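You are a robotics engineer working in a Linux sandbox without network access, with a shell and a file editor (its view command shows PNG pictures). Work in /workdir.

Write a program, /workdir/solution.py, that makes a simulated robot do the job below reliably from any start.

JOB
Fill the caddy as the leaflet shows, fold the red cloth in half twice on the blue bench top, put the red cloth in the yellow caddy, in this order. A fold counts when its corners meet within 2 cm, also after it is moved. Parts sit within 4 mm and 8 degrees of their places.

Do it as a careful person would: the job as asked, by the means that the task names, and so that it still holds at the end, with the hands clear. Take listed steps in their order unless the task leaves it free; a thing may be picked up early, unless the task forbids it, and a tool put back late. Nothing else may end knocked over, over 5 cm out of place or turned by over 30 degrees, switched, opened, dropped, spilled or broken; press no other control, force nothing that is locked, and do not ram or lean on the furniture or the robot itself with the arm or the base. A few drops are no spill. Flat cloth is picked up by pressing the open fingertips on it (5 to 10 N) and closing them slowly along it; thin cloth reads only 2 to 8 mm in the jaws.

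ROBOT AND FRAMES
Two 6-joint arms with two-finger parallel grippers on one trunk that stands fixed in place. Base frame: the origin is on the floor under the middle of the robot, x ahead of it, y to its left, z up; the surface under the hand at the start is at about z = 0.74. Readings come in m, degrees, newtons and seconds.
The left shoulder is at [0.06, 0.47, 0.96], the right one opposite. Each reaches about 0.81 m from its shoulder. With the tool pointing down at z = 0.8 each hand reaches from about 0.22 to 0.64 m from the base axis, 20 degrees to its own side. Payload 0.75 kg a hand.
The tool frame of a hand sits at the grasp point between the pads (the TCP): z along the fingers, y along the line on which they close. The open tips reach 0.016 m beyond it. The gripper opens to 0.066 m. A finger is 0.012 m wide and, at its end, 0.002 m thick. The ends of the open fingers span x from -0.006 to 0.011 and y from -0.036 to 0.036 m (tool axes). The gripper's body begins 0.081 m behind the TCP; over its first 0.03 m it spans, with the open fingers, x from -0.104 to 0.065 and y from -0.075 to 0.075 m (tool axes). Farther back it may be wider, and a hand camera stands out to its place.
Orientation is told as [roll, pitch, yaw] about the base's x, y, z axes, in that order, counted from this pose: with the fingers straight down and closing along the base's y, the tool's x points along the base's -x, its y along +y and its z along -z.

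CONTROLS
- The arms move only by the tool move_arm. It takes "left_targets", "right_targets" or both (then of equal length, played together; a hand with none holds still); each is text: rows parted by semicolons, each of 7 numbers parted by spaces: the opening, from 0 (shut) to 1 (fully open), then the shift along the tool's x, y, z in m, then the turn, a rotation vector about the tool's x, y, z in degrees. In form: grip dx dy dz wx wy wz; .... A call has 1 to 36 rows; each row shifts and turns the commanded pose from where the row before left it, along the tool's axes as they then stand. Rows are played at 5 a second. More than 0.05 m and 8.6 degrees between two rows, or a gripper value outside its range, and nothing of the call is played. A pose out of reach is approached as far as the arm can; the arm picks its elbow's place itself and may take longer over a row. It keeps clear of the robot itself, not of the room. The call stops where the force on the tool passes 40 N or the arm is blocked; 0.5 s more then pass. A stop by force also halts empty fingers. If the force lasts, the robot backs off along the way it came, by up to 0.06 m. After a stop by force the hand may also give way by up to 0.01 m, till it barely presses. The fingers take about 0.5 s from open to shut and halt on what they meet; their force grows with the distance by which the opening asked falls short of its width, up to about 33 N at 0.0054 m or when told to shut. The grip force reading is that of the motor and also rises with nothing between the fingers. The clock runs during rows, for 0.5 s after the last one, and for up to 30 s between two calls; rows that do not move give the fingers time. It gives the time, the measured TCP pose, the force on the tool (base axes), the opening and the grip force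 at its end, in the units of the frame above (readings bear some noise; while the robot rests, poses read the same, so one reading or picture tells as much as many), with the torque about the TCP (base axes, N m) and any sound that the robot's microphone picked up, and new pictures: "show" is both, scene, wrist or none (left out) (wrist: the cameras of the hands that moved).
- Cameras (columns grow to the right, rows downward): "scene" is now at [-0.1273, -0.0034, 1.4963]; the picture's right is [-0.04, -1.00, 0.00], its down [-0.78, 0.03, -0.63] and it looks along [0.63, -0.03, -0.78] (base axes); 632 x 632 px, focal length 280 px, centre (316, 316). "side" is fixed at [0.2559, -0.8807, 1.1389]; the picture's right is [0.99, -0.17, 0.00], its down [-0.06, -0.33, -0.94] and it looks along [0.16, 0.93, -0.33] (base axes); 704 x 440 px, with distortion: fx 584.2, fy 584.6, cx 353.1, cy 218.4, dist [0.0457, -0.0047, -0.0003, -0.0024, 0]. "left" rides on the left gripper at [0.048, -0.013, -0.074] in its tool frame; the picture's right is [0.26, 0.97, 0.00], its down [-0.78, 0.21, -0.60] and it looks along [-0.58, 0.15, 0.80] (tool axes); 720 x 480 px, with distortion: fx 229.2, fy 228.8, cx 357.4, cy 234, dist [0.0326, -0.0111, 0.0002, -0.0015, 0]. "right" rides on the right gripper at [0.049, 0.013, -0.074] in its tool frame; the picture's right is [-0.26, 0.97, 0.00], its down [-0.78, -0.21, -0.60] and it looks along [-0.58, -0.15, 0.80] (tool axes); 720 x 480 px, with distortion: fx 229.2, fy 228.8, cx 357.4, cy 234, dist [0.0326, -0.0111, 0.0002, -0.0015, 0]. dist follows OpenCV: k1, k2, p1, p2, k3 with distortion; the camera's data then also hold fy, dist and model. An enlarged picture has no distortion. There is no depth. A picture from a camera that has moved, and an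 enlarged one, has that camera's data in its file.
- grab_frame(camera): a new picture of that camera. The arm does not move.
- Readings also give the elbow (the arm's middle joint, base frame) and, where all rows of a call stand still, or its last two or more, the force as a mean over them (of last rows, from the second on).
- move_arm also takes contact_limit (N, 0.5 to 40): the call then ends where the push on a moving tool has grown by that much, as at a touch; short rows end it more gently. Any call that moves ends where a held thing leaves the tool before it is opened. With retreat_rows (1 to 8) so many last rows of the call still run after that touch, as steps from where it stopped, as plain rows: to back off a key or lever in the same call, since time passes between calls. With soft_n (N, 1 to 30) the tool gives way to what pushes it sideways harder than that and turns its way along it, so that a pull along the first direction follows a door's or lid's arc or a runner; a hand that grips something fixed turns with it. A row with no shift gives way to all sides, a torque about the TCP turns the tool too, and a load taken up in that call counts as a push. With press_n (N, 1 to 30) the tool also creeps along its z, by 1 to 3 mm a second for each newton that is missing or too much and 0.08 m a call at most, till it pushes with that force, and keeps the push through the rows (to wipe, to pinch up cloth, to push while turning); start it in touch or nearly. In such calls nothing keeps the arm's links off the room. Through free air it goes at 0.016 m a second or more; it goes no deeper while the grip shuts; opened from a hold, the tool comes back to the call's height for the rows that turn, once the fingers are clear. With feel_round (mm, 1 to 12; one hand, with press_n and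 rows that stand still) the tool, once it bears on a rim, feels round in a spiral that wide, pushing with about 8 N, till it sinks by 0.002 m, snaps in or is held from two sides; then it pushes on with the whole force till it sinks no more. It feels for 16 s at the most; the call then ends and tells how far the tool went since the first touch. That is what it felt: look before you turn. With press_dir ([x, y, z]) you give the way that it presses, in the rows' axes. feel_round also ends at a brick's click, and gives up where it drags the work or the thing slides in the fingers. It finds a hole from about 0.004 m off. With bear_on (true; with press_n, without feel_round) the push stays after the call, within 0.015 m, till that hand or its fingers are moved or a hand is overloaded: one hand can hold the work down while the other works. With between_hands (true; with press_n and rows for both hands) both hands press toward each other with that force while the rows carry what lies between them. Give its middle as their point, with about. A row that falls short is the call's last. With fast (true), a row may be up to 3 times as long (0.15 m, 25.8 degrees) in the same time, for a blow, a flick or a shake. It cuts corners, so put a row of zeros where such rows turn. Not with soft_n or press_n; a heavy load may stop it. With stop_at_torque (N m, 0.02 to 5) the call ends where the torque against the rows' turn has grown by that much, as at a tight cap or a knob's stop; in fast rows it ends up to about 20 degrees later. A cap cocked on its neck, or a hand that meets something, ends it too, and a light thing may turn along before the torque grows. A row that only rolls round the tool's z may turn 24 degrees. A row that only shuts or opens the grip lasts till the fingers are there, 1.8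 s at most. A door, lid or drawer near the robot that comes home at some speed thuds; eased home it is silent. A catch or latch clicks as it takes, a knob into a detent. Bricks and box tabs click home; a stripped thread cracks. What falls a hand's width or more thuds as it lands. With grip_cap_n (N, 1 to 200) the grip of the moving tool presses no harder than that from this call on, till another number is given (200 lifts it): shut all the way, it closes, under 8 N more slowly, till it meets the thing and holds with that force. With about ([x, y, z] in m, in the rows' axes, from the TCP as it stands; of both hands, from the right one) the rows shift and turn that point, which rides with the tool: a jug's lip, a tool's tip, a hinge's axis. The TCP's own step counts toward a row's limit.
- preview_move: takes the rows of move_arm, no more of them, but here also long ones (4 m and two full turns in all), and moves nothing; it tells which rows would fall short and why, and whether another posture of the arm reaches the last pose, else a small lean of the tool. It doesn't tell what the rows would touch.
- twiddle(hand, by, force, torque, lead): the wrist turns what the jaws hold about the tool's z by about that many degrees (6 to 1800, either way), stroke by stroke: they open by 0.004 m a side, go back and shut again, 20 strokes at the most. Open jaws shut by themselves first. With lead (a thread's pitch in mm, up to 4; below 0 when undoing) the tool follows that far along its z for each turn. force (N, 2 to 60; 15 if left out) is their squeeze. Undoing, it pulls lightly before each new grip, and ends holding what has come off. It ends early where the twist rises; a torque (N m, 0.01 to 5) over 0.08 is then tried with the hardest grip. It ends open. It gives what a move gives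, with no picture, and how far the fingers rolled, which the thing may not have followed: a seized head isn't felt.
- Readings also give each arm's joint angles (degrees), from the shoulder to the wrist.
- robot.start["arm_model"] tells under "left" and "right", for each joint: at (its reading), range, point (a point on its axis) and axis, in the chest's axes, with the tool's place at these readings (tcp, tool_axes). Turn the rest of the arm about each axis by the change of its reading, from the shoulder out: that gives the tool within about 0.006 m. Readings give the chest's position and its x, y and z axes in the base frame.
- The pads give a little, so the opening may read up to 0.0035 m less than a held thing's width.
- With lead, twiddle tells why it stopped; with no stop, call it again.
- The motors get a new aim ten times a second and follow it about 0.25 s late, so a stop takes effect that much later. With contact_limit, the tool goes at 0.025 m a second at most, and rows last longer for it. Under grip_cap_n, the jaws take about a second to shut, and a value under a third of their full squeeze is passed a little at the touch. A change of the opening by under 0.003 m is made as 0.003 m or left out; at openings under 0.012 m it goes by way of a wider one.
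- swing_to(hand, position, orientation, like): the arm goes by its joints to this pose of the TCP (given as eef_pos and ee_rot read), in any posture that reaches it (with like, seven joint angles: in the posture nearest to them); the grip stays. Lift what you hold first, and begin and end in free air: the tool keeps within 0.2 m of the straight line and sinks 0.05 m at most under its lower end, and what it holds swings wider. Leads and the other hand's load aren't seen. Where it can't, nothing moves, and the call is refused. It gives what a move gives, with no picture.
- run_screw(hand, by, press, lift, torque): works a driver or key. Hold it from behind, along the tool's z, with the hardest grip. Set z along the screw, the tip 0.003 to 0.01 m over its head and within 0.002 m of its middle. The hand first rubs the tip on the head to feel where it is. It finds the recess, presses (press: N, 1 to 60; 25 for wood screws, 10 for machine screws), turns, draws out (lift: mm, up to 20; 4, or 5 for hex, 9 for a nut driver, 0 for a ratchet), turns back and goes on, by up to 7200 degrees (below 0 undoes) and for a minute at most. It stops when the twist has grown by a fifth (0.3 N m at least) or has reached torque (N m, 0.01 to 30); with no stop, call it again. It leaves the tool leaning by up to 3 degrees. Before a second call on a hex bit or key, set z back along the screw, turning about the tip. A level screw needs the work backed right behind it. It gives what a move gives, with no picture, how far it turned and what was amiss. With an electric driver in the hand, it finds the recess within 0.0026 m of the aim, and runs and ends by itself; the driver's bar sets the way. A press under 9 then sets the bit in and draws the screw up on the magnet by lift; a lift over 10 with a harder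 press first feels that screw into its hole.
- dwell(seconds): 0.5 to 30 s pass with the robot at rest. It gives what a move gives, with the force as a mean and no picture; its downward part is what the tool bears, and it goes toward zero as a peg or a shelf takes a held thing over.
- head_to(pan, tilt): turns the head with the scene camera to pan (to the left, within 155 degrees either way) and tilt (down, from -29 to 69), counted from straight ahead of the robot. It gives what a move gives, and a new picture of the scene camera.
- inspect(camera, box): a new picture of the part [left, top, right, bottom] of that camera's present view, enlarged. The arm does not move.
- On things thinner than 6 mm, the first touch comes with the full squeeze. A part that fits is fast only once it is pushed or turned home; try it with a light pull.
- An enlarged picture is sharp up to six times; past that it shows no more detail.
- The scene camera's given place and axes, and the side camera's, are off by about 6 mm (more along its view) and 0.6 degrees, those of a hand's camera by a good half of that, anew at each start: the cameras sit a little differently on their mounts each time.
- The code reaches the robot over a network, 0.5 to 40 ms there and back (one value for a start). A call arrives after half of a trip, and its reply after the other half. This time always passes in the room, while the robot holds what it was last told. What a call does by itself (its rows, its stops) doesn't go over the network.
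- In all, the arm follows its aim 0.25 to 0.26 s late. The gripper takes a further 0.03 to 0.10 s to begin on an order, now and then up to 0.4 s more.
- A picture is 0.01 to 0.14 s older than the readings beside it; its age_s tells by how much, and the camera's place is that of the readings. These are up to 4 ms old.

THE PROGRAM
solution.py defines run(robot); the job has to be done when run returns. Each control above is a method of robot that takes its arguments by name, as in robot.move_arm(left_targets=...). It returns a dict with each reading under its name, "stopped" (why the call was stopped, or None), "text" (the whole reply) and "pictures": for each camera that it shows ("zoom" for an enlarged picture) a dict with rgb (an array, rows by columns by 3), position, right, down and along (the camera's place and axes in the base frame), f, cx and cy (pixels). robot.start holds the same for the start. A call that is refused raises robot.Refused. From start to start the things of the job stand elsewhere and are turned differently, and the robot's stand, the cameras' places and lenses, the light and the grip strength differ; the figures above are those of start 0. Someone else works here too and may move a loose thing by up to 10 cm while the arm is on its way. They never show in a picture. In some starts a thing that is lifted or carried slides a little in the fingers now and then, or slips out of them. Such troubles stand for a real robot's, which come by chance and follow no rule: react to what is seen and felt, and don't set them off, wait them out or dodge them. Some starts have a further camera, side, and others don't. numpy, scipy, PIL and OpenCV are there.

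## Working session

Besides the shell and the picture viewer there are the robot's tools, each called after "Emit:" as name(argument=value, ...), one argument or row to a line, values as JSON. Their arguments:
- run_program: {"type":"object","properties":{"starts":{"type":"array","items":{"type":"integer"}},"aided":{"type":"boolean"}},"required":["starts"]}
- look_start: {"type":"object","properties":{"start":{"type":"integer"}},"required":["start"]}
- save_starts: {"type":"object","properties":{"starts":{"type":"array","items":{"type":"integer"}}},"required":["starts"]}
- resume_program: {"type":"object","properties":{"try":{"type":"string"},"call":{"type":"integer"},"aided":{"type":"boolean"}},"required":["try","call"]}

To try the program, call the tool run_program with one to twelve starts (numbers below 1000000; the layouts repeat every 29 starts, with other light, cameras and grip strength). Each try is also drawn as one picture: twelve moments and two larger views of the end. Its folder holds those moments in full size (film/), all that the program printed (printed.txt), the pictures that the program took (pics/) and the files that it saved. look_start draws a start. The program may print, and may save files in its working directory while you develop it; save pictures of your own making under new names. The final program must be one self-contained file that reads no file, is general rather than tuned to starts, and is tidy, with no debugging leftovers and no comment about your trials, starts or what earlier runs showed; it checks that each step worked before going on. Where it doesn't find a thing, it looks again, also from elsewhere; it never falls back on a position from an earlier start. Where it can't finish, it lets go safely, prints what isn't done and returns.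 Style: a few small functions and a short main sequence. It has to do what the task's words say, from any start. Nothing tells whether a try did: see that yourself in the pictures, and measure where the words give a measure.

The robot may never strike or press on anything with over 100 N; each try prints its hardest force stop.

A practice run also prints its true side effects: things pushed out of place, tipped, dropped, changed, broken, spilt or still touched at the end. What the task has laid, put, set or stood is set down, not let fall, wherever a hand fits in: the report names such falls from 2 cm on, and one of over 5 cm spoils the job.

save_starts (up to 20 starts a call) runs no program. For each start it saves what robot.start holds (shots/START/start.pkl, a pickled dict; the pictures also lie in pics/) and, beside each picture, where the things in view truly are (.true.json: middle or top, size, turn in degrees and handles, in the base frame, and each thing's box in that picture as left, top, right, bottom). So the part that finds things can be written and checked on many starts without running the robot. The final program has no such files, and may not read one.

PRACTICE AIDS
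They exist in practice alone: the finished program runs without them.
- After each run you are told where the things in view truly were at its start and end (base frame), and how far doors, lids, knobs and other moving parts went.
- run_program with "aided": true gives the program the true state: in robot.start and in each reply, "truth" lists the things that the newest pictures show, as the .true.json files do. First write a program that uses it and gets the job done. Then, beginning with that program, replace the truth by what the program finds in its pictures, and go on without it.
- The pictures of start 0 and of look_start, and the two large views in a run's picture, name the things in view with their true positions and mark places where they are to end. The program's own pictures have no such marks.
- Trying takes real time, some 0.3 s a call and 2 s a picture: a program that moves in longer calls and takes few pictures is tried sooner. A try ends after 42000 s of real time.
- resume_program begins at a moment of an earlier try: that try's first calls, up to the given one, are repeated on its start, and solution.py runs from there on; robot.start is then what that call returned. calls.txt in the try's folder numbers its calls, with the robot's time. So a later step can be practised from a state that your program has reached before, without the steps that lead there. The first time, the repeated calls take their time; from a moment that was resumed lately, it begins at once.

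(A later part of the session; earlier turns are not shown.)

```bash
cd /workdir && sed -n 1,520p solution.py
```

```text
"""Fill the sampling caddy, fold the cloth twice and lay it in the caddy.

Poses are 4 x 4 matrices in the base frame; lengths are in metres.
"""
import collections
import contextlib
import itertools
import re

import cv2
import numpy as np
from scipy.spatial.transform import Rotation

inv, norm, rad = np.linalg.inv, np.linalg.norm, np.radians
UP = np.array([0.0, 0.0, 1.0])
DOWN = np.diag([-1.0, 1.0, -1.0])   # the tool's axes with the fingers straight down
TIP = np.array([[1, 0, 0, 0.0025], [0, 1, 0, 0], [0, 0, 1, 0.016], [0, 0, 0, 1]])   # between the fingertips
BENCH = 0.74
RIM = 0.034                         # height of the caddy's block of holes
WALL = 0.0255                       # height of the caddy's walls
FLOOR = 0.005                       # height of the caddy's floor
BAY = np.array([-0.028, 0, FLOOR])  # the middle of the caddy's open bay
HOLES = {                           # x, y and radius in the caddy's frame, as the leaflet shows
    "red": (0.1, -0.099, 0.0185), "green": (0.1, -0.052, 0.0185),
    "blue": (0.1, -0.005, 0.0185), "purple": (0.1, 0.042, 0.0185),
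    "spirit": (0.1, 0.079, 0.0134), "thermometer": (0.0825, 0.109, 0.0077),
    "marker": (0.1175, 0.109, 0.0077)}


class Trouble(Exception):
    """A step did not work."""


# ---------------------------------------------------------------- geometry

def turn(vector):
    return Rotation.from_rotvec(vector).as_matrix()


def frame(axes=np.eye(3), origin=(0, 0, 0)):
    pose = np.eye(4)
    pose[:3, :3], pose[:3, 3] = axes, origin
    return pose


def nudge(step):
    """The pose of a shift and a rotation vector."""
    return frame(turn(step[3:6]), step[:3])


def twist(pose):
    return np.r_[pose[:3, 3], Rotation.from_matrix(pose[:3, :3]).as_rotvec()]


def apply(pose, points):
    return np.asarray(points) @ pose[:3, :3].T + pose[:3, 3]


def apply_each(poses, edges):
    return np.einsum("kij,snj->skni", poses[:, :3, :3], edges) + poses[:, None, :3, 3]


def shifted(pose, by):
    return frame(pose[:3, :3], pose[:3, 3] + by)


def gap(start, goal):
    """Shift and rotation vector from one pose to another, in base axes."""
    return np.r_[(goal - start)[:3, 3], twist(goal @ inv(start))[3:]]


def blend(start, goal, share):
    step = gap(start, goal) * share
    return frame(turn(step[3:]) @ start[:3, :3], start[:3, 3] + step[:3])


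def unit(vector):
    return vector / (norm(vector, axis=-1, keepdims=True) + 1e-12)


def heading(vector):
    return np.arctan2(vector[1], vector[0])


def along(angle):
    return np.array([np.cos(angle), np.sin(angle), 0.0])


def tool_pose(point, yaw, tilt=0.0):
    """The fingers lean from straight down toward `yaw` and close level, across it."""
    return frame(turn(UP * yaw) @ turn([0, -tilt, 0]) @ DOWN, point)


def tip_pose(point, yaw, tilt=0.0, roll=0.0):
    """The same with the fingertips at the point, and rolled about the level line along `yaw`."""
    return frame(turn(along(yaw) * roll) @ tool_pose(point, yaw, tilt)[:3, :3], point) @ inv(TIP)


def leaned(pose, spin):
    """A tool's pose turned about its fingertips."""
    tips = pose @ TIP
    return frame(turn(spin) @ tips[:3, :3], tips[:3, 3]) @ inv(TIP)


def on_bench(point, yaw=0.0):
    return frame(turn(UP * yaw), (point[0], point[1], BENCH))


def slopes(function, at):
    """The value of a function and its Jacobian."""
    value = function(at)
    return value, np.stack([(function(at + 1e-5 * e) - value) / 1e-5 for e in np.eye(len(at))], 1)


# ---------------------------------------------------------------- pictures

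MOUNT_SPREAD = np.array([0.0025, 0.0025, 0.0035, 0.004, 0.004, 0.004])   # how far a hand's camera may sit off its place


class View:
    """A picture with its camera's pose and lens."""

    def __init__(self, picture):
        axes = np.c_[picture["right"], picture["down"], picture["along"]]
        self.rgb = cv2.GaussianBlur(picture["rgb"].astype(np.float32), (0, 0), 0.8)
        self.told = frame(Rotation.from_matrix(axes).as_matrix(), picture["position"])
        self.pose = self.told
        self.focal = np.array([picture["f"], picture.get("fy", picture["f"])])
        self.centre = np.array([picture["cx"], picture["cy"]]) - 0.5
        self.dist = np.array(picture.get("dist", np.zeros(5)), float)

    def pixel(self, points, pose=None):
        """Where points of the base frame show; those behind the camera fall outside."""
        local = apply(inv(self.pose if pose is None else pose), points)
        x, y = (np.clip(local[..., i] / np.maximum(local[..., 2], 1e-4), -2.2, 2.2) for i in (0, 1))
        k1, k2, p1, p2, k3 = self.dist
        r = np.minimum(x * x + y * y, 4)
        return self.centre + self.focal * np.stack(
            [x * k + 2 * p1 * x * y + p2 * (r + 2 * x * x), y * k + p1 * (r + 2 * y * y) + 2 * p2 * x * y], -1)

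    def on_plane(self, pixels, height):
        """The points at a given height that show at pixels of an undistorted picture."""
        flat = (pixels - self.centre) / self.focal
        rays = np.insert(flat, 2, 1, axis=-1) @ self.pose[:3, :3].T
        return self.pose[:3, 3] + rays * (height - self.pose[2, 3]) / rays[..., 2:]

    def outline(self, mask, height):
        """The outline of the mask's largest patch, taken to lie at a given height."""
        mask = cv2.morphologyEx(mask.astype(np.uint8), cv2.MORPH_CLOSE, np.ones((3, 3)))
        patches = cv2.findContours(mask, cv2.RETR_EXTERNAL, cv2.CHAIN_APPROX_NONE)[0]
        if not patches:
            raise Trouble("nothing of that colour is in view")
        return self.on_plane(max(patches, key=cv2.contourArea)[:, 0], height)

    def blank(self, image, points):
        """Clear the part of an image that the points span."""
        return cv2.fillConvexPoly(image, cv2.convexHull(self.pixel(points).astype(np.int32)), 0)

    def box(self, points):
        """The part of the picture that holds the points."""
        pixels, size = self.pixel(points), np.array(self.rgb.shape[1::-1])
        low, high = np.clip(pixels.min(0), 0, size), np.clip(pixels.max(0), 0, size)
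        half = size / 2 * np.clip(((high - low) / size).max(), 1 / 6, 1)
        middle = np.clip((low + high) / 2, half, size - half)
        return [int(round(v)) for v in np.r_[middle - half, middle + half]]


def sample(image, pixels):
    pixels = pixels.astype(np.float32)
    return cv2.remap(image, pixels[..., 0], pixels[..., 1], cv2.INTER_LINEAR, borderValue=(np.nan,) * 4)


def yellowness(rgb):
    """From 0.2 to 0.6 on the caddy, about 0 on wood and white, below 0 on the bench."""
    red, green, blue = np.moveaxis(rgb, -1, 0)
    return (green - blue - np.abs(red - green)) / (rgb.max(-1) + 10)


def middles(ends):
    """Middle and outward normal of short edges given by the pixels of their two ends."""
    return ends.mean(0), unit((ends[1] - ends[0])[..., ::-1] * [-1, 1])


def fit_edges(project, strength, spread, reaches):
    """Fit a model's edges to a picture.

    project(x) gives the edges' ends in pixels, strength(pixels) the step across them along
    rows of pixels; spread is the prior's deviation of x. Gives x, its information matrix and
    which edges were met.
    """
    x, prior = np.zeros(len(spread)), np.diag(1 / np.square(spread))
    for reach in reaches:
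        middle, normal = middles(project(x))
        steps = np.arange(-reach - 2, reach + 2.1, 0.5)
        step = np.nan_to_num(strength(middle[:, None] + steps[:, None] * normal[:, None]))
        peaks = (step[:, 1:-1] > 1) & (step[:, 1:-1] >= np.maximum(step[:, :-2], step[:, 2:]))
        steps, seen = steps[2:-2], peaks.any(1)
        best = np.argmax(peaks * (step * np.exp(-0.5 * (steps / reach) ** 2))[:, 1:-1], 1) + 1
        before, peak, after = (step[np.arange(len(step)), best + i] for i in (-1, 0, 1))
        fine = 0.25 * np.clip((before - after) / np.minimum(before - 2 * peak + after, -1e-6), -2, 2)
        found = middle + (steps[best] + fine)[:, None] * normal
        for scale in reach / np.array([3, 3, 5, 5]):
            miss, slope = slopes(lambda y: ((project(y).mean(0) - found) * normal).sum(1), x)
            weight = seen / (2 * scale * (1 + (miss / scale) ** 2)) ** 2
            information = slope.T @ (slope * weight[:, None])
            x = x - np.linalg.solve(information + prior, slope.T @ (weight * miss) + prior @ x)
    return x, information, seen & (np.abs(miss) < reaches[-1] / 3)


def fit_fingers(view, mount):
    """The error of a hand camera's mount, from the dark ends of the open fingers; its information; the edges met."""
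    outline = np.array([(0.0167, 0.0509, -0.024), (0.0082, 0.0346, 0.016), (0.0082, 0.033, 0.016),
                        (-0.0017, 0.033, 0.016), (-0.0043, 0.033, 0.002)])
    lines = [np.linspace(a, b, int(norm(b - a) / 0.0015) + 1)[1:-1] for a, b in itertools.pairwise(outline)]
    edges = np.concatenate([[line[:-1], line[1:]] for line in lines], 1)
    edges, bright = np.concatenate([edges, edges[::-1] * [1, -1, 1]], 1), view.rgb.max(2)

    def strength(pixels):
        rows = sample(bright, pixels)
        return (rows[:, 4:] - rows[:, :-4]) / 8

    def fit(start):
        x, information, met = fit_edges(lambda x: view.pixel(edges, mount @ nudge(start + x)), strength,
                                        2 * MOUNT_SPREAD, (12, 8, 5, 3, 3))
        return start + x, information, met

    return max((fit(np.r_[shift, np.zeros(4)]) for shift in itertools.product((-0.005, 0, 0.005), repeat=2)),
               key=lambda fit: fit[2].sum())


# ---------------------------------------------------------------- the caddy

def caddy_edges(eye):
    """Short edges on the caddy's outline and round its holes, seen from a point; all in the caddy's frame.

    The yellow lies to their left. Also tells which of them are rims of plain holes.
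    """
    corners = [(-0.13, -0.124), (0.07, -0.124), (0.13, -0.124), (0.13, 0.124), (0.07, 0.124), (-0.13, 0.124)]
    edges = []
    for a, b in itertools.pairwise(np.insert(corners + corners[:1], 2, 0, axis=1)):
        height = 0 if np.cross(eye - a, b - a)[2] > 0 else RIM if min(a[0], b[0]) > 0 else WALL
        shares = np.arange(0.0035, norm(b - a), 0.007)
        edges += [(a + unit(b - a) * share + UP * height, unit(b - a), False) for share in shares]
    for (x, y, radius), angle in itertools.product(HOLES.values(), rad(np.arange(0, 360, 12))):
        plain = radius < 0.015
        edges.append(([x, y, RIM] + along(angle) * (radius if plain else 0.0227), along(angle - np.pi / 2), plain))
    points, ways, plain = map(np.array, zip(*edges))
    return points + 0.0005 * np.array([-1, 1])[:, None, None] * ways, plain


def best_overlap(view, poses, blur=2):
    """Of many similar poses of the caddy, the one whose edges lie best on the picture's."""
    edges, plain = caddy_edges(apply(inv(poses[len(poses) // 2]), view.pose[:3, 3]))
    score = cv2.GaussianBlur(np.clip(yellowness(view.rgb), 0, 0.2), (0, 0), blur)
    middle, normal = middles(view.pixel(apply_each(poses, edges[:, ~plain])))
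    inner, outer = (sample(score, middle + side * blur * normal) for side in (-1.5, 1.5))
    return poses[np.argmax(np.nansum(inner - outer, 1))]


def fit_caddy(view, caddy, spread=(0.01, 0.04), reaches=(24, 14, 8, 5, 3, 3)):
    """The camera pose from which the caddy looks as it does, its information, and the edges met."""
    edges, plain = caddy_edges(apply(inv(caddy), view.pose[:3, 3]))
    edges = apply(caddy, edges)

    def strength(pixels):
        rows = sample(view.rgb, pixels)
        wide = np.pad(rows, ((0, 0), (8, 3), (0, 0)), "edge")
        yellow, red = yellowness(wide), wide[..., 0] + 1
        inner = np.minimum(yellow[:, :-15], yellow[:, 5:-10])
        fall = np.where(plain[:, None], 1 - red[:, 15:] / red[:, 5:-10], inner - yellow[:, 15:])
        return norm(rows[:, :-4] - rows[:, 4:], axis=2) / 12 * np.clip(fall / 0.08 - 1, 0, 1) * (inner > 0.06)

    x, information, met = max((fit_edges(lambda x: view.pixel(edges, view.pose @ nudge(x)), strength, np.repeat(spread, 3),
                                         reaches[first:]) for first in range(len(reaches) - 2)), key=lambda fit: fit[2].sum())
    return view.pose @ nudge(x), information, met


def search_caddy(view, caddy):
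    """The same for a camera whose pose is only roughly known."""
    spins = turn(rad(list(itertools.product(range(-8, 9), range(-8, 9), range(-10, 11, 2)))))
    seen, fits = best_overlap(view, np.array([view.pose @ frame(spin) @ inv(view.pose) @ caddy for spin in spins]), 4), []
    for lean in ((0, 0, 0), (0.04, 0, 0), (-0.04, 0, 0), (0, 0.04, 0), (0, -0.04, 0)):
        guess = seen @ frame(turn(lean))
        eye, information, met = fit_caddy(view, guess)
        fits.append((caddy @ inv(guess) @ eye, information, met))
    return max(fits, key=lambda fit: fit[2].sum())


def spot_caddy(view):
    """The square of the caddy's size that best covers a scene picture's largest yellow patch."""
    outline, squares = view.outline(yellowness(view.rgb) > 0.17, BENCH + 0.015), []
    for yaw in rad(np.arange(0, 90, 1.5)):
        plan = on_bench(outline.mean(0), yaw) @ frame(origin=(-0.32, -0.32, 0))
        hull = cv2.convexHull(np.int32(apply(inv(plan), outline)[:, :2] / 0.004 + 0.5))
        top = cv2.fillConvexPoly(np.zeros((160, 160), np.float32), hull, 1)
        _, score, _, place = cv2.minMaxLoc(cv2.blur(top, (57, 57)) + cv2.blur(top, (65, 65)) - cv2.blur(top, (75, 75)))
        squares.append((score, yaw, *apply(plan, np.r_[place, 0] * 0.004)))
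    _, yaw, *point = max(squares)
    return on_bench(point, yaw)


def find_caddy(view):
    """Search an enlarged scene picture for the caddy's pose."""
    square, fits = spot_caddy(view), []
    for quarter in (0, 90, 180, 270):
        caddy = square @ frame(turn(UP * rad(quarter)))
        for shifts, spins, blur in ((np.arange(-10, 11) * 0.006, np.arange(-9, 10, 3), 5), (np.arange(-4, 5) * 0.003, range(-3, 4), 2)):
            poses = [caddy @ frame(turn(UP * rad(spin))) for spin in spins]
            caddy = best_overlap(view, np.array([shifted(pose, (x, y, 0)) for pose in poses for x in shifts for y in shifts]), blur)
        eye, _, met = fit_caddy(view, caddy, (0.02, 0.03), (8, 5, 3, 3))
        fits.append((view.pose @ inv(eye) @ caddy, met.sum()))
    pose, met = max(fits, key=lambda fit: fit[1])
    if met < 120:
        raise Trouble("the caddy isn't in this picture")
    return pose


# ---------------------------------------------------------------- the cloth and the bench

def redness(rgb):
    """About 0.6 on the cloth; below 0.2 on the bench, the caddy and wood."""
    red, green, blue = np.moveaxis(rgb, -1, 0)
    return (red - green - np.abs(green - blue)) / (red + 20)


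class Cloth:
    """The cloth as a picture shows it. Its corners go near left, near right, far right, far left."""

    def __init__(self, view):
        self.outline = view.outline(redness(view.rgb) > 0.2, BENCH + 0.002)
        angle = rad((cv2.minAreaRect(self.outline[:, :2].astype(np.float32))[2] + 45) % 90 - 45)
        self.corners = np.array([self.outline[np.argmax(self.outline @ along(angle + way))]
                                 for way in rad([135, 225, 315, 45])])
        self.middle = self.corners.mean(0)
        self.leftward = unit(self.corners[0] - self.corners[1])
        self.ahead = np.cross(self.leftward, UP)
        self.width = norm(self.corners[0] - self.corners[1])
        self.sides = norm(self.corners[[3, 2]] - self.corners[[0, 1]], axis=1)
        self.depth = self.sides.max()

    def rim(self, point, way):
        """Where the outline is met from a point within it, along a way."""
        offsets = self.outline - point
        ahead = offsets[(np.abs(offsets @ np.cross(UP, way)) < 0.02) & (offsets @ way > 0)] @ way
        if not len(ahead):
            raise Trouble("the cloth is out of shape")
        return point + way * np.median(ahead)

    def side_frame(self, right, length):
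        """A frame at a right corner, with its y along the near or far side there, fitted over some length."""
        across, onward = ((self.outline - self.corners[right]) @ way for way in (self.leftward, self.ahead))
        side = (np.abs(onward) < 0.035) & (across > 0.02) & (across < length)
        if side.sum() < 10:
            raise Trouble("the cloth is out of shape")
        return on_bench(self.corner(right), heading(self.ahead) - np.polyfit(across[side], onward[side], 1)[0])

    def corner(self, which, later=None):
        """A corner of the box that holds all the layers there, in this picture or a later one."""
        ways, outline = np.array([self.ahead, self.leftward]), (Cloth(later) if later else self).outline
        ways *= np.sign(ways @ (self.corners[which] - self.middle))[:, None]
        corner = outline[np.argmax(outline @ ways.sum(0))]
        near = outline[norm(outline - corner, axis=1) < 0.04]
        return np.percentile(near @ ways.T, 92, axis=0) @ ways + UP * BENCH

    def shows(self, view):
        """Whether another picture has red all over the cloth's inner part, wherever no finger hides it."""
        rgb = sample(view.rgb, view.pixel(0.7 * self.outline[None] + 0.3 * self.middle))
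        red = redness(rgb)[rgb.max(-1) > 70] > 0.2
        return red.sum() > 0.9 * len(red)

    def fit(self, view):
        """The camera pose from which the outline looks as it does, its information, and the edges met."""
        red, edges = redness(view.rgb), np.stack([self.outline[:-12:8], self.outline[12::8]])

        def strength(pixels):
            rows = sample(red, pixels)
            return (rows[:, :-4] - rows[:, 4:]) / 0.1 * (sample(view.rgb.max(2), pixels)[:, 4:] > 70)

        fits = [fit_edges(lambda x: view.pixel(edges, view.pose @ nudge(x)), strength, np.repeat([0.008, 0.015], 3),
                          (*wide, 24, 12, 6, 4)) for wide in ((), (50, 36, 24))]
        x, information, met = max(fits, key=lambda fit: fit[2].sum())
        return view.pose @ nudge(x), information, met


def find_brink(view, xs, ys):
    """Which of the ys is the bench's left edge, where its blue gives way to the pale wall beyond."""
    rgb = sample(view.rgb, view.pixel(np.stack(np.broadcast_arrays(xs[:, None], ys, BENCH), -1)))
    inner, outer = rgb[:, :-8] + 1, rgb[:, 8:] + 1
    steps = np.log(outer[..., 0] / inner[..., 0])
    fading = np.log(inner[..., 2] / outer[..., 2]) + steps
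    steps = np.where((inner[..., 2] > np.maximum(inner[..., 0], 70)) & (fading > 0.1), steps, 0)
    score = np.convolve(np.nan_to_num(steps).clip(0).mean(0), np.ones(5) / 5, "same")
    if score.max() < 0.03:
        raise Trouble("the bench's edge isn't in view")
    return ys[4 + score.argmax()]


# ---------------------------------------------------------------- the parts

Part = collections.namedtuple("Part", "name cap body height radius shoulder cap_radius cap_foot grip shiny", defaults=[False])
BOTTLE = (0.085, 0.0177, 0.06, 0.0135, 0.07, 0.087)
PEN = (0.125, 0.0067, 0.1, 0.0077, 0.1, 0.114)
PARTS = [*(Part(colour, colour, "white", *BOTTLE) for colour in ("purple", "blue", "green", "red")),
         Part("spirit", "black", "black", 0.089, 0.0124, 0.062, 0.0095, 0.072, 0.089, shiny=True),
         Part("thermometer", "orange", "grey", *PEN, shiny=True), Part("marker", "black", "black", *PEN)]

UPRIGHT = [np.eye(3)]               # the axes of a part that stands, and of one that has fallen over
LYING = [turn(UP * yaw) @ turn([0, np.pi / 2, 0]) for yaw in rad(np.arange(0, 360, 6))]

PALETTE = [                         # how things show, in shade and in gloss
    ("bench", 130, 155, 180), ("bench", 158, 176, 200), ("white", 215, 215, 215), ("grey", 115, 120, 132),
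    ("black", 55, 52, 56), ("black", 85, 84, 90), ("yellow", 200, 175, 50), ("yellow", 235, 225, 150),
    ("yellow", 160, 130, 30), ("orange", 225, 135, 50), ("orange", 230, 160, 95), ("purple", 170, 88, 208),
    ("purple", 170, 122, 205), ("blue", 70, 125, 215), ("blue", 105, 155, 230), ("green", 80, 187, 117),
    ("green", 104, 182, 146), ("red", 217, 86, 85), ("red", 225, 135, 133)]


def colours(view):
    """For each pixel, the name of the nearest colour of the palette; the bench sets the white balance."""
    def tone(rgb):
        return np.log(np.asarray(rgb) + 12) @ [[1.6, 0, 0.15], [-1.6, 1, 0.15], [0, -1, 0.15]]

    ahead = view.on_plane(np.indices(view.rgb.shape[:2])[::-1].transpose(1, 2, 0), BENCH)[..., 0]
    bench = view.rgb[(view.rgb[..., 2] > 1.1 * view.rgb[..., 0] + 5) & (ahead > 0.25) & (ahead < 0.85)]
    gains = PALETTE[0][1:] / np.median(bench, 0) if len(bench) else np.ones(3)
    tones = tone(view.rgb * np.sqrt(gains * gains.mean()))
    return np.array([name for name, *_ in PALETTE])[np.argmin([norm(tones - tone(rgb), axis=2) for _, *rgb in PALETTE], 0)]


def coverage(view, mask, feet, axis, heights, widths):
    """For each foot of a part, the share of points at these heights and sideways offsets that fall on the mask."""
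    sides = unit(np.cross(axis, feet - view.pose[:3, 3]))[:, None]
    height, width = np.array(list(itertools.product(heights, widths))).T[..., None]
    return np.nan_to_num(sample(mask.astype(np.float32), view.pixel(feet[:, None] + axis * height + sides * width))).mean(1)


def likeness(view, masks, part, feet, axis):
    """For each foot, how well the colours on and round the part's cap and body fit, from 0 to 1."""
    def share(which, heights, widths):
        return coverage(view, masks[which], feet, axis, heights, widths)

    cap, body = np.linspace(part.cap_foot, part.height, 4), np.linspace(part.height - 0.08, part.cap_foot - 0.025, 5)
    inside, outside = np.array([-0.7, 0, 0.7]), np.array([-1, 1])
    return (share(0, cap, inside * part.cap_radius) * (0.4 + 0.6 * share(1, body, inside * part.radius))
            * (1 - share(0, cap, outside * (part.cap_radius + 0.004)))
            * (1 - share(0, [part.height + 1.5 * part.cap_radius + 0.004], inside * part.cap_radius) / 2)
            * (1 - share(1, body, outside * (part.radius + 0.004))))


def find_part(view, part, attitudes):
    """The likeliest poses of a part in a picture, best first; it is UPRIGHT or LYING."""
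    tones = colours(view)
    masks, cap = (tones == part.cap, tones == part.body), (part.cap_foot + part.height) / 2
    height = BENCH + 0.002 + (cap if attitudes is UPRIGHT else part.radius)
    caps = view.on_plane(np.argwhere(masks[0][::2, ::2])[:, ::-1] * 2, height)
    caps = caps[(caps[:, 0] > 0.17) & (caps[:, 0] < 0.8)][:30000]
    caps = caps[::1 + len(caps) * len(attitudes) // 200000]
    scores = np.array([likeness(view, masks, part, caps - axes[:, 2] * cap, axes[:, 2]) for axes in attitudes if len(caps)])
    for _ in range(4):
        if scores.max(initial=0) > 0.15:
            which, where = np.unravel_index(scores.argmax(), scores.shape)
            yield frame(attitudes[which], caps[where]) @ frame(origin=-UP * cap)
            scores = scores * (norm(caps - caps[where], axis=1) > 0.03)


def cap_cover(view, part, pose):
    """The share of a part's cap that shows in its colour."""
    return coverage(view, colours(view) == part.cap, pose[None, :3, 3], pose[:3, 2],
                    np.linspace(part.cap_foot + 0.003, part.height, 5), np.linspace(-0.6, 0.6, 5) * part.cap_radius)[0]


def plausible(view, part, pose):
    """Whether the cap has its colour there, and a fallen part has bench, caddy or cloth on both sides."""
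    ground = (colours(view) == "bench") | (yellowness(view.rgb) > 0.17) | (redness(view.rgb) > 0.2)
    beside = coverage(view, ground, pose[None, :3, 3], pose[:3, 2], np.linspace(-0.015, part.height + 0.015, 9),
                      np.array([-1, 1]) * (part.radius + 0.015))
    return cap_cover(view, part, pose) > 0.22 and (pose[2, 2] > 0.5 or beside[0] > 0.5)


def settled(view, part, pose):
    """A part's seen pose, made upright; or else made level and slid along the line of sight onto the bench."""
    axes, cap, eye = UPRIGHT[0], apply(pose, UP * part.grip), view.pose[:3, 3]
    if pose[2, 2] < 0.5:
        axes = turn(UP * heading(pose[:, 2])) @ LYING[0]
        cap = eye + (cap - eye) * (BENCH + 0.002 + part.radius - eye[2]) / (cap - eye)[2]
    return frame(axes, cap) @ frame(origin=-UP * part.grip)


def part_edges(part, eye):
    """Short edges on a part's outline and under its cap, seen from a point; all in the part's frame."""
    facing, edges = heading(eye), []
    for radius, low, high in ((part.radius, 0.001, part.shoulder), (part.cap_radius, part.cap_foot, part.height - 0.001)):
        half = np.arccos(min(radius / norm(eye[:2]), 1))
        for side, z in itertools.product((-half, half), np.arange(low + 0.002, high - 0.002, 0.002)):
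            edges.append([along(facing + side) * radius + UP * (z + end) for end in (0, 0.0005)])
        rims = [(low, eye[2] > 0 or low > 0.001)] + [(high, eye[2] < high)] * (low > 0.001)
        for z, near in rims:
            for angle in np.linspace(-half, half, 20) if near else np.linspace(half, 2 * np.pi - half, 28):
                edges.append([along(facing + angle + end) * radius + UP * z for end in (-0.02, 0.02)])
    return np.transpose(edges, (1, 0, 2))


def contrast(before, after):
    """Over 1 where two colours differ clearly."""
    return norm(before - after, axis=-1) / (0.0125 * (before + after).mean(-1) + 2)


def fit_part(view, part, pose, spread):
    """A part's pose (origin at its foot) fitted to a picture, and the share of its edges there that were met.

    The spread bounds the shift of its top and its lean from the given pose.
    """
    edges = part_edges(part, apply(inv(pose), view.pose[:3, 3])) - UP * part.height
    smooth, blurred = (cv2.GaussianBlur(view.rgb, (0, 0), sigma) for sigma in (1, 2.5))
    steps = np.random.default_rng(0).uniform(-1, 1, (3000, 6)) * np.r_[spread, 0]
    tops = pose @ frame(origin=UP * part.height) @ np.array([nudge(step) for step in steps])
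    middle, normal = middles(view.pixel(apply_each(tops, edges[:, ::2])))
    scores = np.nansum(np.minimum(contrast(sample(blurred, middle + 2 * normal), sample(blurred, middle - 2 * normal)), 6), 1)
```

Emit:
run_program(
  starts=[306,307,308,309,310,311,312,313,314,315,316,317],
)

```text
start 306: the program ran to its end; ended at 756 s after 612 calls; force stops 0; side effects: none; picture: runs/147_start306/film.png
truly, at the start (base frame, m): red capped bottle middle [0.245, -0.377, 0.782], turned -179.0 degrees; green capped bottle middle [0.29, -0.186, 0.782], turned -55.0 degrees; blue capped bottle middle [0.268, -0.467, 0.782], turned 67.0 degrees; purple capped bottle middle [0.285, -0.256, 0.782], turned -70.0 degrees; small spirit bottle middle [0.296, -0.33, 0.785], turned 51.0 degrees; thermometer case middle [0.594, -0.124, 0.807], turned -88.0 degrees; black labelling marker middle [0.593, -0.076, 0.807], turned -88.0 degrees; red cloth middle [0.383, 0.118, 0.741], its own corners [[0.239, 0.324, 0.741], [0.221, -0.058, 0.742], [0.518, -0.081, 0.741], [0.537, 0.3, 0.741]], 100% lying open; blue bench top top [0.56, 0.005, 0.74], turned -90.0 degrees; yellow caddy top [0.521, -0.32, 0.745], turned -121.0 degrees; yellow caddy middle [0.507, -0.344, 0.757], turned -121.0 degrees; pen stand middle [0.593, -0.1, 0.755], turned -88.0 degrees
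truly, at the end (base frame, m): red capped bottle middle [0.377, -0.384, 0.787], turned 162.0 degrees; green capped bottle middle [0.419, -0.406, 0.787], turned -96.0 degrees; blue capped bottle middle [0.46, -0.43, 0.787], turned 67.0 degrees; purple capped bottle middle [0.501, -0.452, 0.787], turned -88.0 degrees; small spirit bottle middle [0.534, -0.469, 0.789], turned 47.0 degrees; thermometer case middle [0.569, -0.468, 0.807], turned -153.0 degrees; black labelling marker middle [0.552, -0.499, 0.808], turned -130.0 degrees; red cloth middle [0.524, -0.315, 0.751], its own corners [[0.626, -0.277, 0.749], [0.639, -0.283, 0.746], [0.643, -0.284, 0.748], [0.61, -0.309, 0.749]], 28% lying open; blue bench top top [0.56, 0.005, 0.74], turned -90.0 degrees; yellow caddy top [0.526, -0.319, 0.745], turned -119.0 degrees
stopped in row 10 (left hand): the arm was blocked; the commanded pose is now the measured one; trying again
The job is done.

start 307: the program ran to its end; ended at 754 s after 650 calls; force stops 0; side effects: none; picture: runs/147_start307/film.png
truly, at the start (base frame, m): red capped bottle middle [0.284, -0.278, 0.782], turned 172.0 degrees; green capped bottle middle [0.231, 0.011, 0.782], turned -156.0 degrees; blue capped bottle middle [0.329, -0.41, 0.782], turned 44.0 degrees; purple capped bottle middle [0.265, -0.171, 0.782], turned 130.0 degrees; small spirit bottle middle [0.48, -0.022, 0.785], turned 166.0 degrees; thermometer case middle [0.608, 0.017, 0.807], turned -90.0 degrees; black labelling marker middle [0.608, 0.065, 0.807], turned -90.0 degrees; red cloth middle [0.415, 0.232, 0.741], its own corners [[0.245, 0.417, 0.741], [0.277, 0.036, 0.742], [0.576, 0.052, 0.741], [0.544, 0.433, 0.741]], 100%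 lying open; blue bench top top [0.56, 0.105, 0.74], turned -90.0 degrees; yellow caddy top [0.455, -0.172, 0.745], turned -90.0 degrees; yellow caddy middle [0.455, -0.2, 0.757], turned -90.0 degrees; pen stand middle [0.608, 0.041, 0.755], turned -90.0 degrees
truly, at the end (base frame, m): red capped bottle middle [0.372, -0.3, 0.787], turned 166.0 degrees; green capped bottle middle [0.419, -0.294, 0.787], turned 164.0 degrees; blue capped bottle middle [0.465, -0.288, 0.787], turned 69.0 degrees; purple capped bottle middle [0.513, -0.282, 0.787], turned 96.0 degrees; small spirit bottle middle [0.55, -0.278, 0.789], turned -174.0 degrees; thermometer case middle [0.578, -0.256, 0.807], turned -161.0 degrees; black labelling marker middle [0.582, -0.291, 0.807], turned -139.0 degrees; red cloth middle [0.448, -0.175, 0.757], its own corners [[0.513, -0.089, 0.751], [0.503, -0.087, 0.746], [0.514, -0.086, 0.746], [0.508, -0.091, 0.749]], 25% lying open; blue bench top top [0.56, 0.105, 0.74], turned -90.0 degrees; yellow caddy top [0.455, -0.161, 0.745], turned -83.0 degrees; blue cool pack middle [0.31, -0.905, 0.748], turned -6.0 degrees
The job is done.

start 308: the program ran to its end; ended at 855 s after 695 calls; force stops 0; side effects: none; picture: runs/147_start308/film.png
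truly, at the start (base frame, m): red capped bottle middle [0.262, -0.442, 0.782], turned -156.0 degrees; green capped bottle middle [0.267, -0.274, 0.782], turned 77.0 degrees; blue capped bottle middle [0.276, -0.057, 0.782], turned 17.0 degrees; purple capped bottle middle [0.418, -0.019, 0.782], turned -122.0 degrees; small spirit bottle middle [0.265, -0.355, 0.785], turned -49.0 degrees; thermometer case middle [0.607, 0.036, 0.807], turned -89.0 degrees; black labelling marker middle [0.605, 0.084, 0.807], turned -89.0 degrees; red cloth middle [0.407, 0.264, 0.741], its own corners [[0.26, 0.468, 0.741], [0.247, 0.086, 0.742], [0.545, 0.067, 0.741], [0.558, 0.448, 0.741]], 100% lying open; blue bench top top [0.56, 0.105, 0.74], turned -90.0 degrees; yellow caddy top [0.531, -0.277, 0.745], turned 139.0 degrees; yellow caddy middle [0.51, -0.259, 0.757], turned 139.0 degrees
truly, at the end (base frame, m): red capped bottle middle [0.51, -0.116, 0.787], turned -168.0 degrees; green capped bottle middle [0.477, -0.149, 0.787], turned 40.0 degrees; blue capped bottle middle [0.444, -0.182, 0.787], turned -32.0 degrees; purple capped bottle middle [0.411, -0.216, 0.787], turned -137.0 degrees; small spirit bottle middle [0.386, -0.243, 0.789], turned -52.0 degrees; thermometer case middle [0.377, -0.277, 0.807], turned -139.0 degrees; black labelling marker middle [0.353, -0.253, 0.807], turned -123.0 degrees; red cloth middle [0.533, -0.27, 0.752], its own corners [[0.527, -0.377, 0.751], [0.536, -0.378, 0.746], [0.525, -0.388, 0.746], [0.528, -0.378, 0.75]], 27% lying open; blue bench top top [0.56, 0.105, 0.74], turned -90.0 degrees; yellow caddy top [0.533, -0.275, 0.745], turned 136.0 degrees; blue cool pack middle [0.31, -0.905, 0.748], turned -6.0 degrees
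The job is done.

start 309: the program ran to its end; ended at 733 s after 605 calls; force stops 0; side effects: none; picture: runs/147_start309/film.png
truly, at the start (base frame, m): red capped bottle middle [0.289, -0.35, 0.782], turned 92.0 degrees; green capped bottle middle [0.371, -0.133, 0.782], turned 115.0 degrees; blue capped bottle middle [0.24, -0.276, 0.782], turned -91.0 degrees; purple capped bottle middle [0.265, -0.432, 0.782], turned -9.0 degrees; small spirit bottle middle [0.232, -0.227, 0.785], turned -100.0 degrees; thermometer case middle [0.604, -0.099, 0.807], turned -100.0 degrees; black labelling marker middle [0.612, -0.052, 0.807], turned -100.0 degrees; red cloth middle [0.418, 0.088, 0.741], its own corners [[0.254, 0.279, 0.741], [0.274, -0.103, 0.742], [0.573, -0.097, 0.741], [0.553, 0.285, 0.741]], 100% lying open; blue bench top top [0.56, 0.005, 0.74], turned -90.0 degrees; yellow caddy top [0.509, -0.32, 0.745], turned -172.0 degrees; pen stand middle [0.608, -0.076, 0.755], turned -100.0 degrees; yellow caddy middle [0.481, -0.324, 0.757], turned -172.0 degrees; leaflet middle [0.769, 0.062, 0.873], turned -94.0 degrees
truly, at the end (base frame, m): red capped bottle middle [0.395, -0.217, 0.787], turned 96.0 degrees; green capped bottle middle [0.395, -0.263, 0.787], turned 79.0 degrees; blue capped bottle middle [0.395, -0.311, 0.787], turned -133.0 degrees; purple capped bottle middle [0.395, -0.359, 0.787], turned -13.0 degrees; small spirit bottle middle [0.396, -0.397, 0.789], turned -140.0 degrees; thermometer case middle [0.413, -0.426, 0.807], turned -76.0 degrees; black labelling marker middle [0.378, -0.426, 0.807], turned -146.0 degrees; red cloth middle [0.517, -0.307, 0.751], its own corners [[0.592, -0.391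, 0.751], [0.588, -0.389, 0.746], [0.584, -0.4, 0.746], [0.587, -0.388, 0.75]], 27% lying open; blue bench top top [0.56, 0.005, 0.74], turned -90.0 degrees; yellow caddy top [0.523, -0.315, 0.745], turned -179.0 degrees
The job is done.

start 310: the program ran to its end; ended at 737 s after 643 calls; force stops 4, the hardest at 47 N; side effects: none; picture: runs/147_start310/film.png
truly, at the start (base frame, m): red capped bottle middle [0.25, -0.37, 0.782], turned -162.0 degrees; green capped bottle middle [0.357, -0.086, 0.782], turned -113.0 degrees; blue capped bottle middle [0.317, -0.362, 0.782], turned -67.0 degrees; purple capped bottle middle [0.346, -0.226, 0.782], turned -123.0 degrees; small spirit bottle middle [0.342, -0.148, 0.785], turned -35.0 degrees; thermometer case middle [0.61, -0.069, 0.807], turned -84.0 degrees; black labelling marker middle [0.606, -0.021, 0.807], turned -84.0 degrees; red cloth middle [0.397, 0.171, 0.741], its own corners [[0.242, 0.369, 0.741], [0.245, -0.014, 0.742], [0.543, -0.02, 0.741], [0.541, 0.361, 0.741]], 100% lying open; blue bench top top [0.56, 0.055, 0.74], turned -90.0 degrees; yellow caddy top [0.567, -0.257, 0.745], turned 178.0 degrees; yellow caddy middle [0.539, -0.256, 0.757], turned 178.0 degrees; pen stand middle [0.608, -0.045, 0.755], turned -84.0 degrees
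truly, at the end (base frame, m): red capped bottle middle [0.377, -0.33, 0.787], turned -67.0 degrees; green capped bottle middle [0.421, -0.344, 0.787], turned -57.0 degrees; blue capped bottle middle [0.467, -0.358, 0.787], turned 17.0 degrees; purple capped bottle middle [0.511, -0.372, 0.787], turned -70.0 degrees; small spirit bottle middle [0.545, -0.384, 0.789], turned 11.0 degrees; thermometer case middle [0.438, -0.213, 0.765], turned -90.0 degrees; black labelling marker middle [0.569, -0.409, 0.807], turned -66.0 degrees; red cloth middle [0.397, 0.171, 0.741], its own corners [[0.242, 0.369, 0.741], [0.245, -0.014, 0.742], [0.543, -0.02, 0.741], [0.541, 0.361, 0.741]], 100% lying open; blue bench top top [0.56, 0.055, 0.74], turned -90.0 degrees; yellow caddy top [0.511, -0.238, 0.745], turned -108.0 degrees
stopped in row 3 (right hand): the force on the tool passed its limit at 43 N (the readings are from after the stop); the commanded pose is now the measured one; trying again
stopped in row 3 (right hand): the force on the tool passed its limit at 40 N (the readings are from after the stop); the commanded pose is now the measured one; trying again
stopped in row 3 (right hand): the force on the tool passed its limit at 47 N (the readings are from after the stop); the commanded pose is now the measured one; trying again
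stopped in row 3 (right hand): the force on the tool passed its limit at 40 N (the readings are from after the stop); the commanded pose is now the measured one; trying again
Stopped, because not in its hole: thermometer. Not done: fill the caddy, fold the cloth, put the cloth in the caddy, check it all.

start 311: the program ran to its end; ended at 732 s after 591 calls; force stops 0; side effects: none; picture: runs/147_start311/film.png
truly, at the start (base frame, m): red capped bottle middle [0.276, -0.443, 0.782], turned 178.0 degrees; green capped bottle middle [0.284, -0.244, 0.782], turned 101.0 degrees; blue capped bottle middle [0.326, -0.587, 0.782], turned 141.0 degrees; purple capped bottle middle [0.334, -0.172, 0.782], turned 89.0 degrees; small spirit bottle middle [0.439, -0.173, 0.785], turned -179.0 degrees; thermometer case middle [0.614, -0.236, 0.807], turned -87.0 degrees; black labelling marker middle [0.612, -0.188, 0.807], turned -87.0 degrees; red cloth middle [0.377, 0.079, 0.741], its own corners [[0.209, 0.266, 0.741], [0.237, -0.115, 0.742], [0.536, -0.102, 0.741], [0.508, 0.278, 0.741]], 100% lying open; blue bench top top [0.56, -0.045, 0.74], turned -90.0 degrees; yellow caddy top [0.447, -0.434, 0.745], turned 91.0 degrees; yellow caddy middle [0.447, -0.406, 0.757], turned 91.0 degrees; pen stand middle [0.613, -0.212, 0.755], turned -87.0 degrees
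truly, at the end (base frame, m): red capped bottle middle [0.549, -0.306, 0.787], turned -103.0 degrees; green capped bottle middle [0.502, -0.306, 0.787], turned 135.0 degrees; blue capped bottle middle [0.455, -0.305, 0.787], turned -114.0 degrees; purple capped bottle middle [0.409, -0.305, 0.787], turned 58.0 degrees; small spirit bottle middle [0.372, -0.305, 0.789], turned 173.0 degrees; thermometer case middle [0.342, -0.322, 0.807], turned -71.0 degrees; black labelling marker middle [0.342, -0.287, 0.808], turned -81.0 degrees; red cloth middle [0.451, -0.436, 0.759], its own corners [[0.369, -0.514, 0.751], [0.375, -0.514, 0.746], [0.367, -0.513, 0.747], [0.375, -0.512, 0.749]], 24% lying open; blue bench top top [0.56, -0.045, 0.74], turned -90.0 degrees; yellow caddy top [0.45, -0.433, 0.745], turned 89.0 degrees; yellow caddy middle [0.45, -0.405, 0.757], turned 89.0 degrees
The job is done.

start 312: the program ran to its end; ended at 759 s after 639 calls; force stops 0; side effects: none; picture: runs/147_start312/film.png
truly, at the start (base frame, m): red capped bottle middle [0.297, -0.306, 0.782], turned -107.0 degrees; green capped bottle middle [0.274, -0.135, 0.782], turned -90.0 degrees; blue capped bottle middle [0.319, -0.209, 0.782], turned -173.0 degrees; purple capped bottle middle [0.34, -0.522, 0.782], turned 178.0 degrees; small spirit bottle middle [0.29, -0.4, 0.785], turned 161.0 degrees; thermometer case middle [0.663, -0.127, 0.807], turned -81.0 degrees; black labelling marker middle [0.655, -0.08, 0.807], turned -81.0 degrees; red cloth middle [0.388, 0.114, 0.741], its own corners [[0.209, 0.29, 0.741], [0.261, -0.089, 0.742], [0.558, -0.057, 0.741], [0.506, 0.321, 0.741]], 100% lying open; blue bench top top [0.56, 0.005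, 0.74], turned -90.0 degrees; yellow caddy top [0.554, -0.321, 0.745], turned 172.0 degrees; yellow caddy middle [0.526, -0.317, 0.757], turned 172.0 degrees; pen stand middle [0.659, -0.104, 0.755], turned -81.0 degrees; leaflet middle [0.727, 0.201, 0.873], turned -99.0 degrees
truly, at the end (base frame, m): red capped bottle middle [0.468, -0.199, 0.787], turned -140.0 degrees; green capped bottle middle [0.457, -0.245, 0.787], turned -123.0 degrees; blue capped bottle middle [0.445, -0.29, 0.787], turned 144.0 degrees; purple capped bottle middle [0.434, -0.336, 0.787], turned -169.0 degrees; small spirit bottle middle [0.426, -0.374, 0.789], turned 144.0 degrees; thermometer case middle [0.437, -0.407, 0.807], turned -114.0 degrees; black labelling marker middle [0.403, -0.399, 0.807], turned -70.0 degrees; red cloth middle [0.575, -0.338, 0.752], its own corners [[0.643, -0.426, 0.762], [0.638, -0.424, 0.746], [0.638, -0.427, 0.759], [0.608, -0.435, 0.752]], 26% lying open; blue bench top top [0.56, 0.005, 0.74], turned -90.0 degrees; yellow caddy top [0.569, -0.326, 0.745], turned 167.0 degrees
The job is done.

start 313: the program ran to its end; ended at 770 s after 669 calls; force stops 1, the hardest at 40 N; side effects: none; picture: runs/147_start313/film.png
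truly, at the start (base frame, m): red capped bottle middle [0.268, -0.536, 0.782], turned 158.0 degrees; green capped bottle middle [0.476, -0.12, 0.782], turned 154.0 degrees; blue capped bottle middle [0.276, -0.342, 0.782], turned -62.0 degrees; purple capped bottle middle [0.237, -0.421, 0.782], turned -87.0 degrees; small spirit bottle middle [0.385, -0.136, 0.785], turned 146.0 degrees; thermometer case middle [0.615, -0.082, 0.807], turned -71.0 degrees; black labelling marker middle [0.599, -0.037, 0.807], turned -71.0 degrees; red cloth middle [0.385, 0.134, 0.741], its own corners [[0.227, 0.329, 0.741], [0.236, -0.053, 0.742], [0.534, -0.055, 0.741], [0.526, 0.327, 0.741]], 100% lying open; blue bench top top [0.56, 0.005, 0.74], turned -90.0 degrees; yellow caddy top [0.453, -0.36, 0.745], turned 12.0 degrees; yellow caddy middle [0.48, -0.354, 0.757], turned 12.0 degrees; pen stand middle [0.607, -0.06, 0.755], turned -71.0 degrees; leaflet middle [0.773, 0.085, 0.873], turned -90.0 degrees
truly, at the end (base frame, m): red capped bottle middle [0.599, -0.428, 0.787], turned 180.0 degrees; green capped bottle middle [0.588, -0.382, 0.787], turned 124.0 degrees; blue capped bottle middle [0.58, -0.336, 0.787], turned -82.0 degrees; purple capped bottle middle [0.568, -0.29, 0.787], turned -77.0 degrees; small spirit bottle middle [0.562, -0.254, 0.789], turned 117.0 degrees; thermometer case middle [0.538, -0.229, 0.807], turned -71.0 degrees; black labelling marker middle [0.572, -0.221, 0.808], turned -138.0 degrees; red cloth middle [0.447, -0.364, 0.755], its own corners [[0.359, -0.298, 0.751], [0.362, -0.3, 0.746], [0.352, -0.295, 0.748], [0.361, -0.303, 0.75]], 26% lying open; blue bench top top [0.56, 0.005, 0.74], turned -90.0 degrees; yellow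 caddy top [0.453, -0.359, 0.745], turned 12.0 degrees
stopped in row 1 (right hand): the force on the tool passed its limit at 40 N (the readings are from after the stop); the commanded pose is now the measured one; trying again
The job is done.

start 314: the program ran to its end; ended at 764 s after 675 calls; force stops 0; side effects: none; picture: runs/147_start314/film.png
truly, at the start (base frame, m): red capped bottle middle [0.28, -0.271, 0.782], turned 38.0 degrees; green capped bottle middle [0.263, -0.107, 0.782], turned -157.0 degrees; blue capped bottle middle [0.361, -0.404, 0.782], turned 89.0 degrees; purple capped bottle middle [0.434, -0.023, 0.782], turned 118.0 degrees; small spirit bottle middle [0.528, -0.03, 0.785], turned 12.0 degrees; thermometer case middle [0.597, 0.017, 0.807], turned -102.0 degrees; black labelling marker middle [0.607, 0.064, 0.807], turned -102.0 degrees; red cloth middle [0.386, 0.219, 0.741], its own corners [[0.214, 0.403, 0.741], [0.25, 0.022, 0.742], [0.548, 0.041, 0.741], [0.513, 0.421, 0.741]], 100% lying open; blue bench top top [0.56, 0.105, 0.74], turned -90.0 degrees; yellow caddy top [0.51, -0.223, 0.745], turned 166.0 degrees; yellow caddy middle [0.483, -0.216, 0.757], turned 166.0 degrees; pen stand middle [0.602, 0.04, 0.755], turned -102.0 degrees
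truly, at the end (base frame, m): red capped bottle middle [0.41, -0.096, 0.787], turned 38.0 degrees; green capped bottle middle [0.4, -0.14, 0.787], turned -176.0 degrees; blue capped bottle middle [0.388, -0.187, 0.787], turned 118.0 degrees; purple capped bottle middle [0.375, -0.231, 0.787], turned 109.0 degrees; small spirit bottle middle [0.367, -0.268, 0.789], turned 1.0 degrees; thermometer case middle [0.376, -0.301, 0.807], turned -139.0 degrees; black labelling marker middle [0.343, -0.293, 0.808], turned -142.0 degrees; red cloth middle [0.386, 0.559, 0.742], its own corners [[0.449, 0.757, 0.727], [0.454, 0.381, 0.741], [0.452, 0.366, 0.741], [0.426, 0.741, 0.742]], 54% lying open; blue bench top top [0.56, 0.105, 0.74], turned -90.0 degrees; yellow caddy top [0.51, -0.223, 0.745], turned 166.0 degrees; blue cool pack middle [0.31, -0.905, 0.748], turned -6.0 degrees
the fingers haven't got all the layers of the cloth; trying again
the fingers haven't got all the layers of the cloth; trying again
the fingers haven't got all the layers of the cloth; trying again
Stopped, because the step 'second fold' doesn't work. Not done: fold the cloth, put the cloth in the caddy, check it all.

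start 315: the program ran to its end; ended at 737 s after 614 calls; force stops 0; side effects: none; picture: runs/147_start315/film.png
truly, at the start (base frame, m): red capped bottle middle [0.274, -0.332, 0.782], turned -130.0 degrees; green capped bottle middle [0.273, -0.052, 0.782], turned -88.0 degrees; blue capped bottle middle [0.34, -0.419, 0.782], turned 169.0 degrees; purple capped bottle middle [0.272, -0.188, 0.782], turned 21.0 degrees; small spirit bottle middle [0.237, -0.244, 0.785], turned 54.0 degrees; thermometer case middle [0.599, -0.02, 0.807], turned -84.0 degrees; black labelling marker middle [0.595, 0.027, 0.807], turned -84.0 degrees; red cloth middle [0.403, 0.221, 0.741], its own corners [[0.24, 0.412, 0.741], [0.259, 0.03, 0.742], [0.557, 0.036, 0.741], [0.539, 0.417, 0.741]], 100% lying open; blue bench top top [0.56, 0.105, 0.74], turned -90.0 degrees; yellow caddy top [0.455, -0.172, 0.745], turned -90.0 degrees; yellow caddy middle [0.455, -0.2, 0.757], turned -90.0 degrees
truly, at the end (base frame, m): red capped bottle middle [0.374, -0.297, 0.787], turned -125.0 degrees; green capped bottle middle [0.422, -0.293, 0.787], turned -125.0 degrees; blue capped bottle middle [0.469, -0.287, 0.787], turned -174.0 degrees; purple capped bottle middle [0.516, -0.281, 0.787], turned 3.0 degrees; small spirit bottle middle [0.553, -0.277, 0.789], turned -18.0 degrees; thermometer case middle [0.581, -0.256, 0.807], turned -117.0 degrees; black labelling marker middle [0.585, -0.291, 0.808], turned -95.0 degrees; red cloth middle [0.447, -0.166, 0.751], its own corners [[0.521, -0.085, 0.751], [0.516, -0.081, 0.746], [0.528, -0.084, 0.747], [0.516, -0.086, 0.749]], 27% lying open; blue bench top top [0.56, 0.105, 0.74], turned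 -90.0 degrees; yellow caddy top [0.46, -0.159, 0.745], turned -84.0 degrees; blue cool pack middle [0.31, -0.905, 0.748], turned -6.0 degrees
The job is done.

start 316: the program ran to its end; ended at 693 s after 559 calls; force stops 0; side effects: none; picture: runs/147_start316/film.png
truly, at the start (base frame, m): red capped bottle middle [0.277, -0.309, 0.782], turned 68.0 degrees; green capped bottle middle [0.304, -0.063, 0.782], turned 6.0 degrees; blue capped bottle middle [0.363, -0.399, 0.782], turned 19.0 degrees; purple capped bottle middle [0.257, -0.128, 0.782], turned -161.0 degrees; small spirit bottle middle [0.481, -0.031, 0.785], turned 89.0 degrees; thermometer case middle [0.607, -0.024, 0.807], turned -87.0 degrees; black labelling marker middle [0.605, 0.024, 0.807], turned -87.0 degrees; red cloth middle [0.414, 0.266, 0.741], its own corners [[0.259, 0.464, 0.741], [0.261, 0.082, 0.742], [0.56, 0.074, 0.741], [0.558, 0.456, 0.741]], 100% lying open; blue bench top top [0.56, 0.105, 0.74], turned -90.0 degrees; yellow caddy top [0.445, -0.22, 0.745], turned 0.0 degrees; yellow caddy middle [0.473, -0.22, 0.757], turned 0.0 degrees; pen stand middle [0.606, 0.0, 0.755], turned -87.0 degrees
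truly, at the end (base frame, m): red capped bottle middle [0.564, -0.315, 0.787], turned 48.0 degrees; green capped bottle middle [0.565, -0.269, 0.787], turned -36.0 degrees; blue capped bottle middle [0.565, -0.221, 0.787], turned 40.0 degrees; purple capped bottle middle [0.566, -0.173, 0.787], turned 169.0 degrees; small spirit bottle middle [0.565, -0.137, 0.789], turned 70.0 degrees; thermometer case middle [0.547, -0.108, 0.807], turned -35.0 degrees; black labelling marker middle [0.582, -0.107, 0.807], turned -125.0 degrees; red cloth middle [0.438, -0.214, 0.753], its own corners [[0.36, -0.133, 0.751], [0.358, -0.144, 0.746], [0.358, -0.133, 0.747], [0.36, -0.136, 0.75]], 26% lying open; blue bench top top [0.56, 0.105, 0.74], turned -90.0 degrees; yellow caddy top [0.437, -0.216, 0.745], turned 0.0 degrees; blue cool pack middle [0.31, -0.905, 0.748], turned -6.0 degrees
The job is done.

start 317: the program ran to its end; ended at 1042 s after 862 calls; force stops 0; side effects: none; picture: runs/147_start317/film.png
truly, at the start (base frame, m): red capped bottle middle [0.286, -0.228, 0.782], turned -8.0 degrees; green capped bottle middle [0.275, -0.078, 0.782], turned -93.0 degrees; blue capped bottle middle [0.281, -0.354, 0.782], turned 61.0 degrees; purple capped bottle middle [0.536, -0.022, 0.782], turned -164.0 degrees; small spirit bottle middle [0.361, -0.014, 0.785], turned -85.0 degrees; thermometer case middle [0.612, 0.018, 0.807], turned -93.0 degrees; black labelling marker middle [0.615, 0.066, 0.807], turned -93.0 degrees; red cloth middle [0.413, 0.227, 0.741], its own corners [[0.25, 0.419, 0.741], [0.268, 0.037, 0.742], [0.566, 0.041, 0.741], [0.549, 0.423, 0.741]], 100% lying open; blue bench top top [0.56, 0.105,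 0.74], turned -90.0 degrees; yellow caddy top [0.515, -0.244, 0.745], turned 166.0 degrees; yellow caddy middle [0.488, -0.237, 0.757], turned 166.0 degrees
truly, at the end (base frame, m): red capped bottle middle [0.419, -0.119, 0.787], turned -17.0 degrees; green capped bottle middle [0.407, -0.164, 0.787], turned -113.0 degrees; blue capped bottle middle [0.394, -0.209, 0.787], turned 70.0 degrees; purple capped bottle middle [0.381, -0.254, 0.787], turned -178.0 degrees; small spirit bottle middle [0.372, -0.29, 0.789], turned -120.0 degrees; thermometer case middle [0.381, -0.324, 0.807], turned -139.0 degrees; black labelling marker middle [0.348, -0.314, 0.808], turned -72.0 degrees; red cloth middle [0.51, -0.248, 0.753], its own corners [[0.57, -0.343, 0.752], [0.571, -0.334, 0.746], [0.566, -0.346, 0.747], [0.568, -0.339, 0.75]], 26% lying open; blue bench top top [0.56, 0.105, 0.74], turned -90.0 degrees; yellow caddy top [0.517, -0.248, 0.745], turned 165.0 degrees; blue cool pack middle [0.31, -0.905, 0.748], turned -6.0 degrees
The job is done.
```

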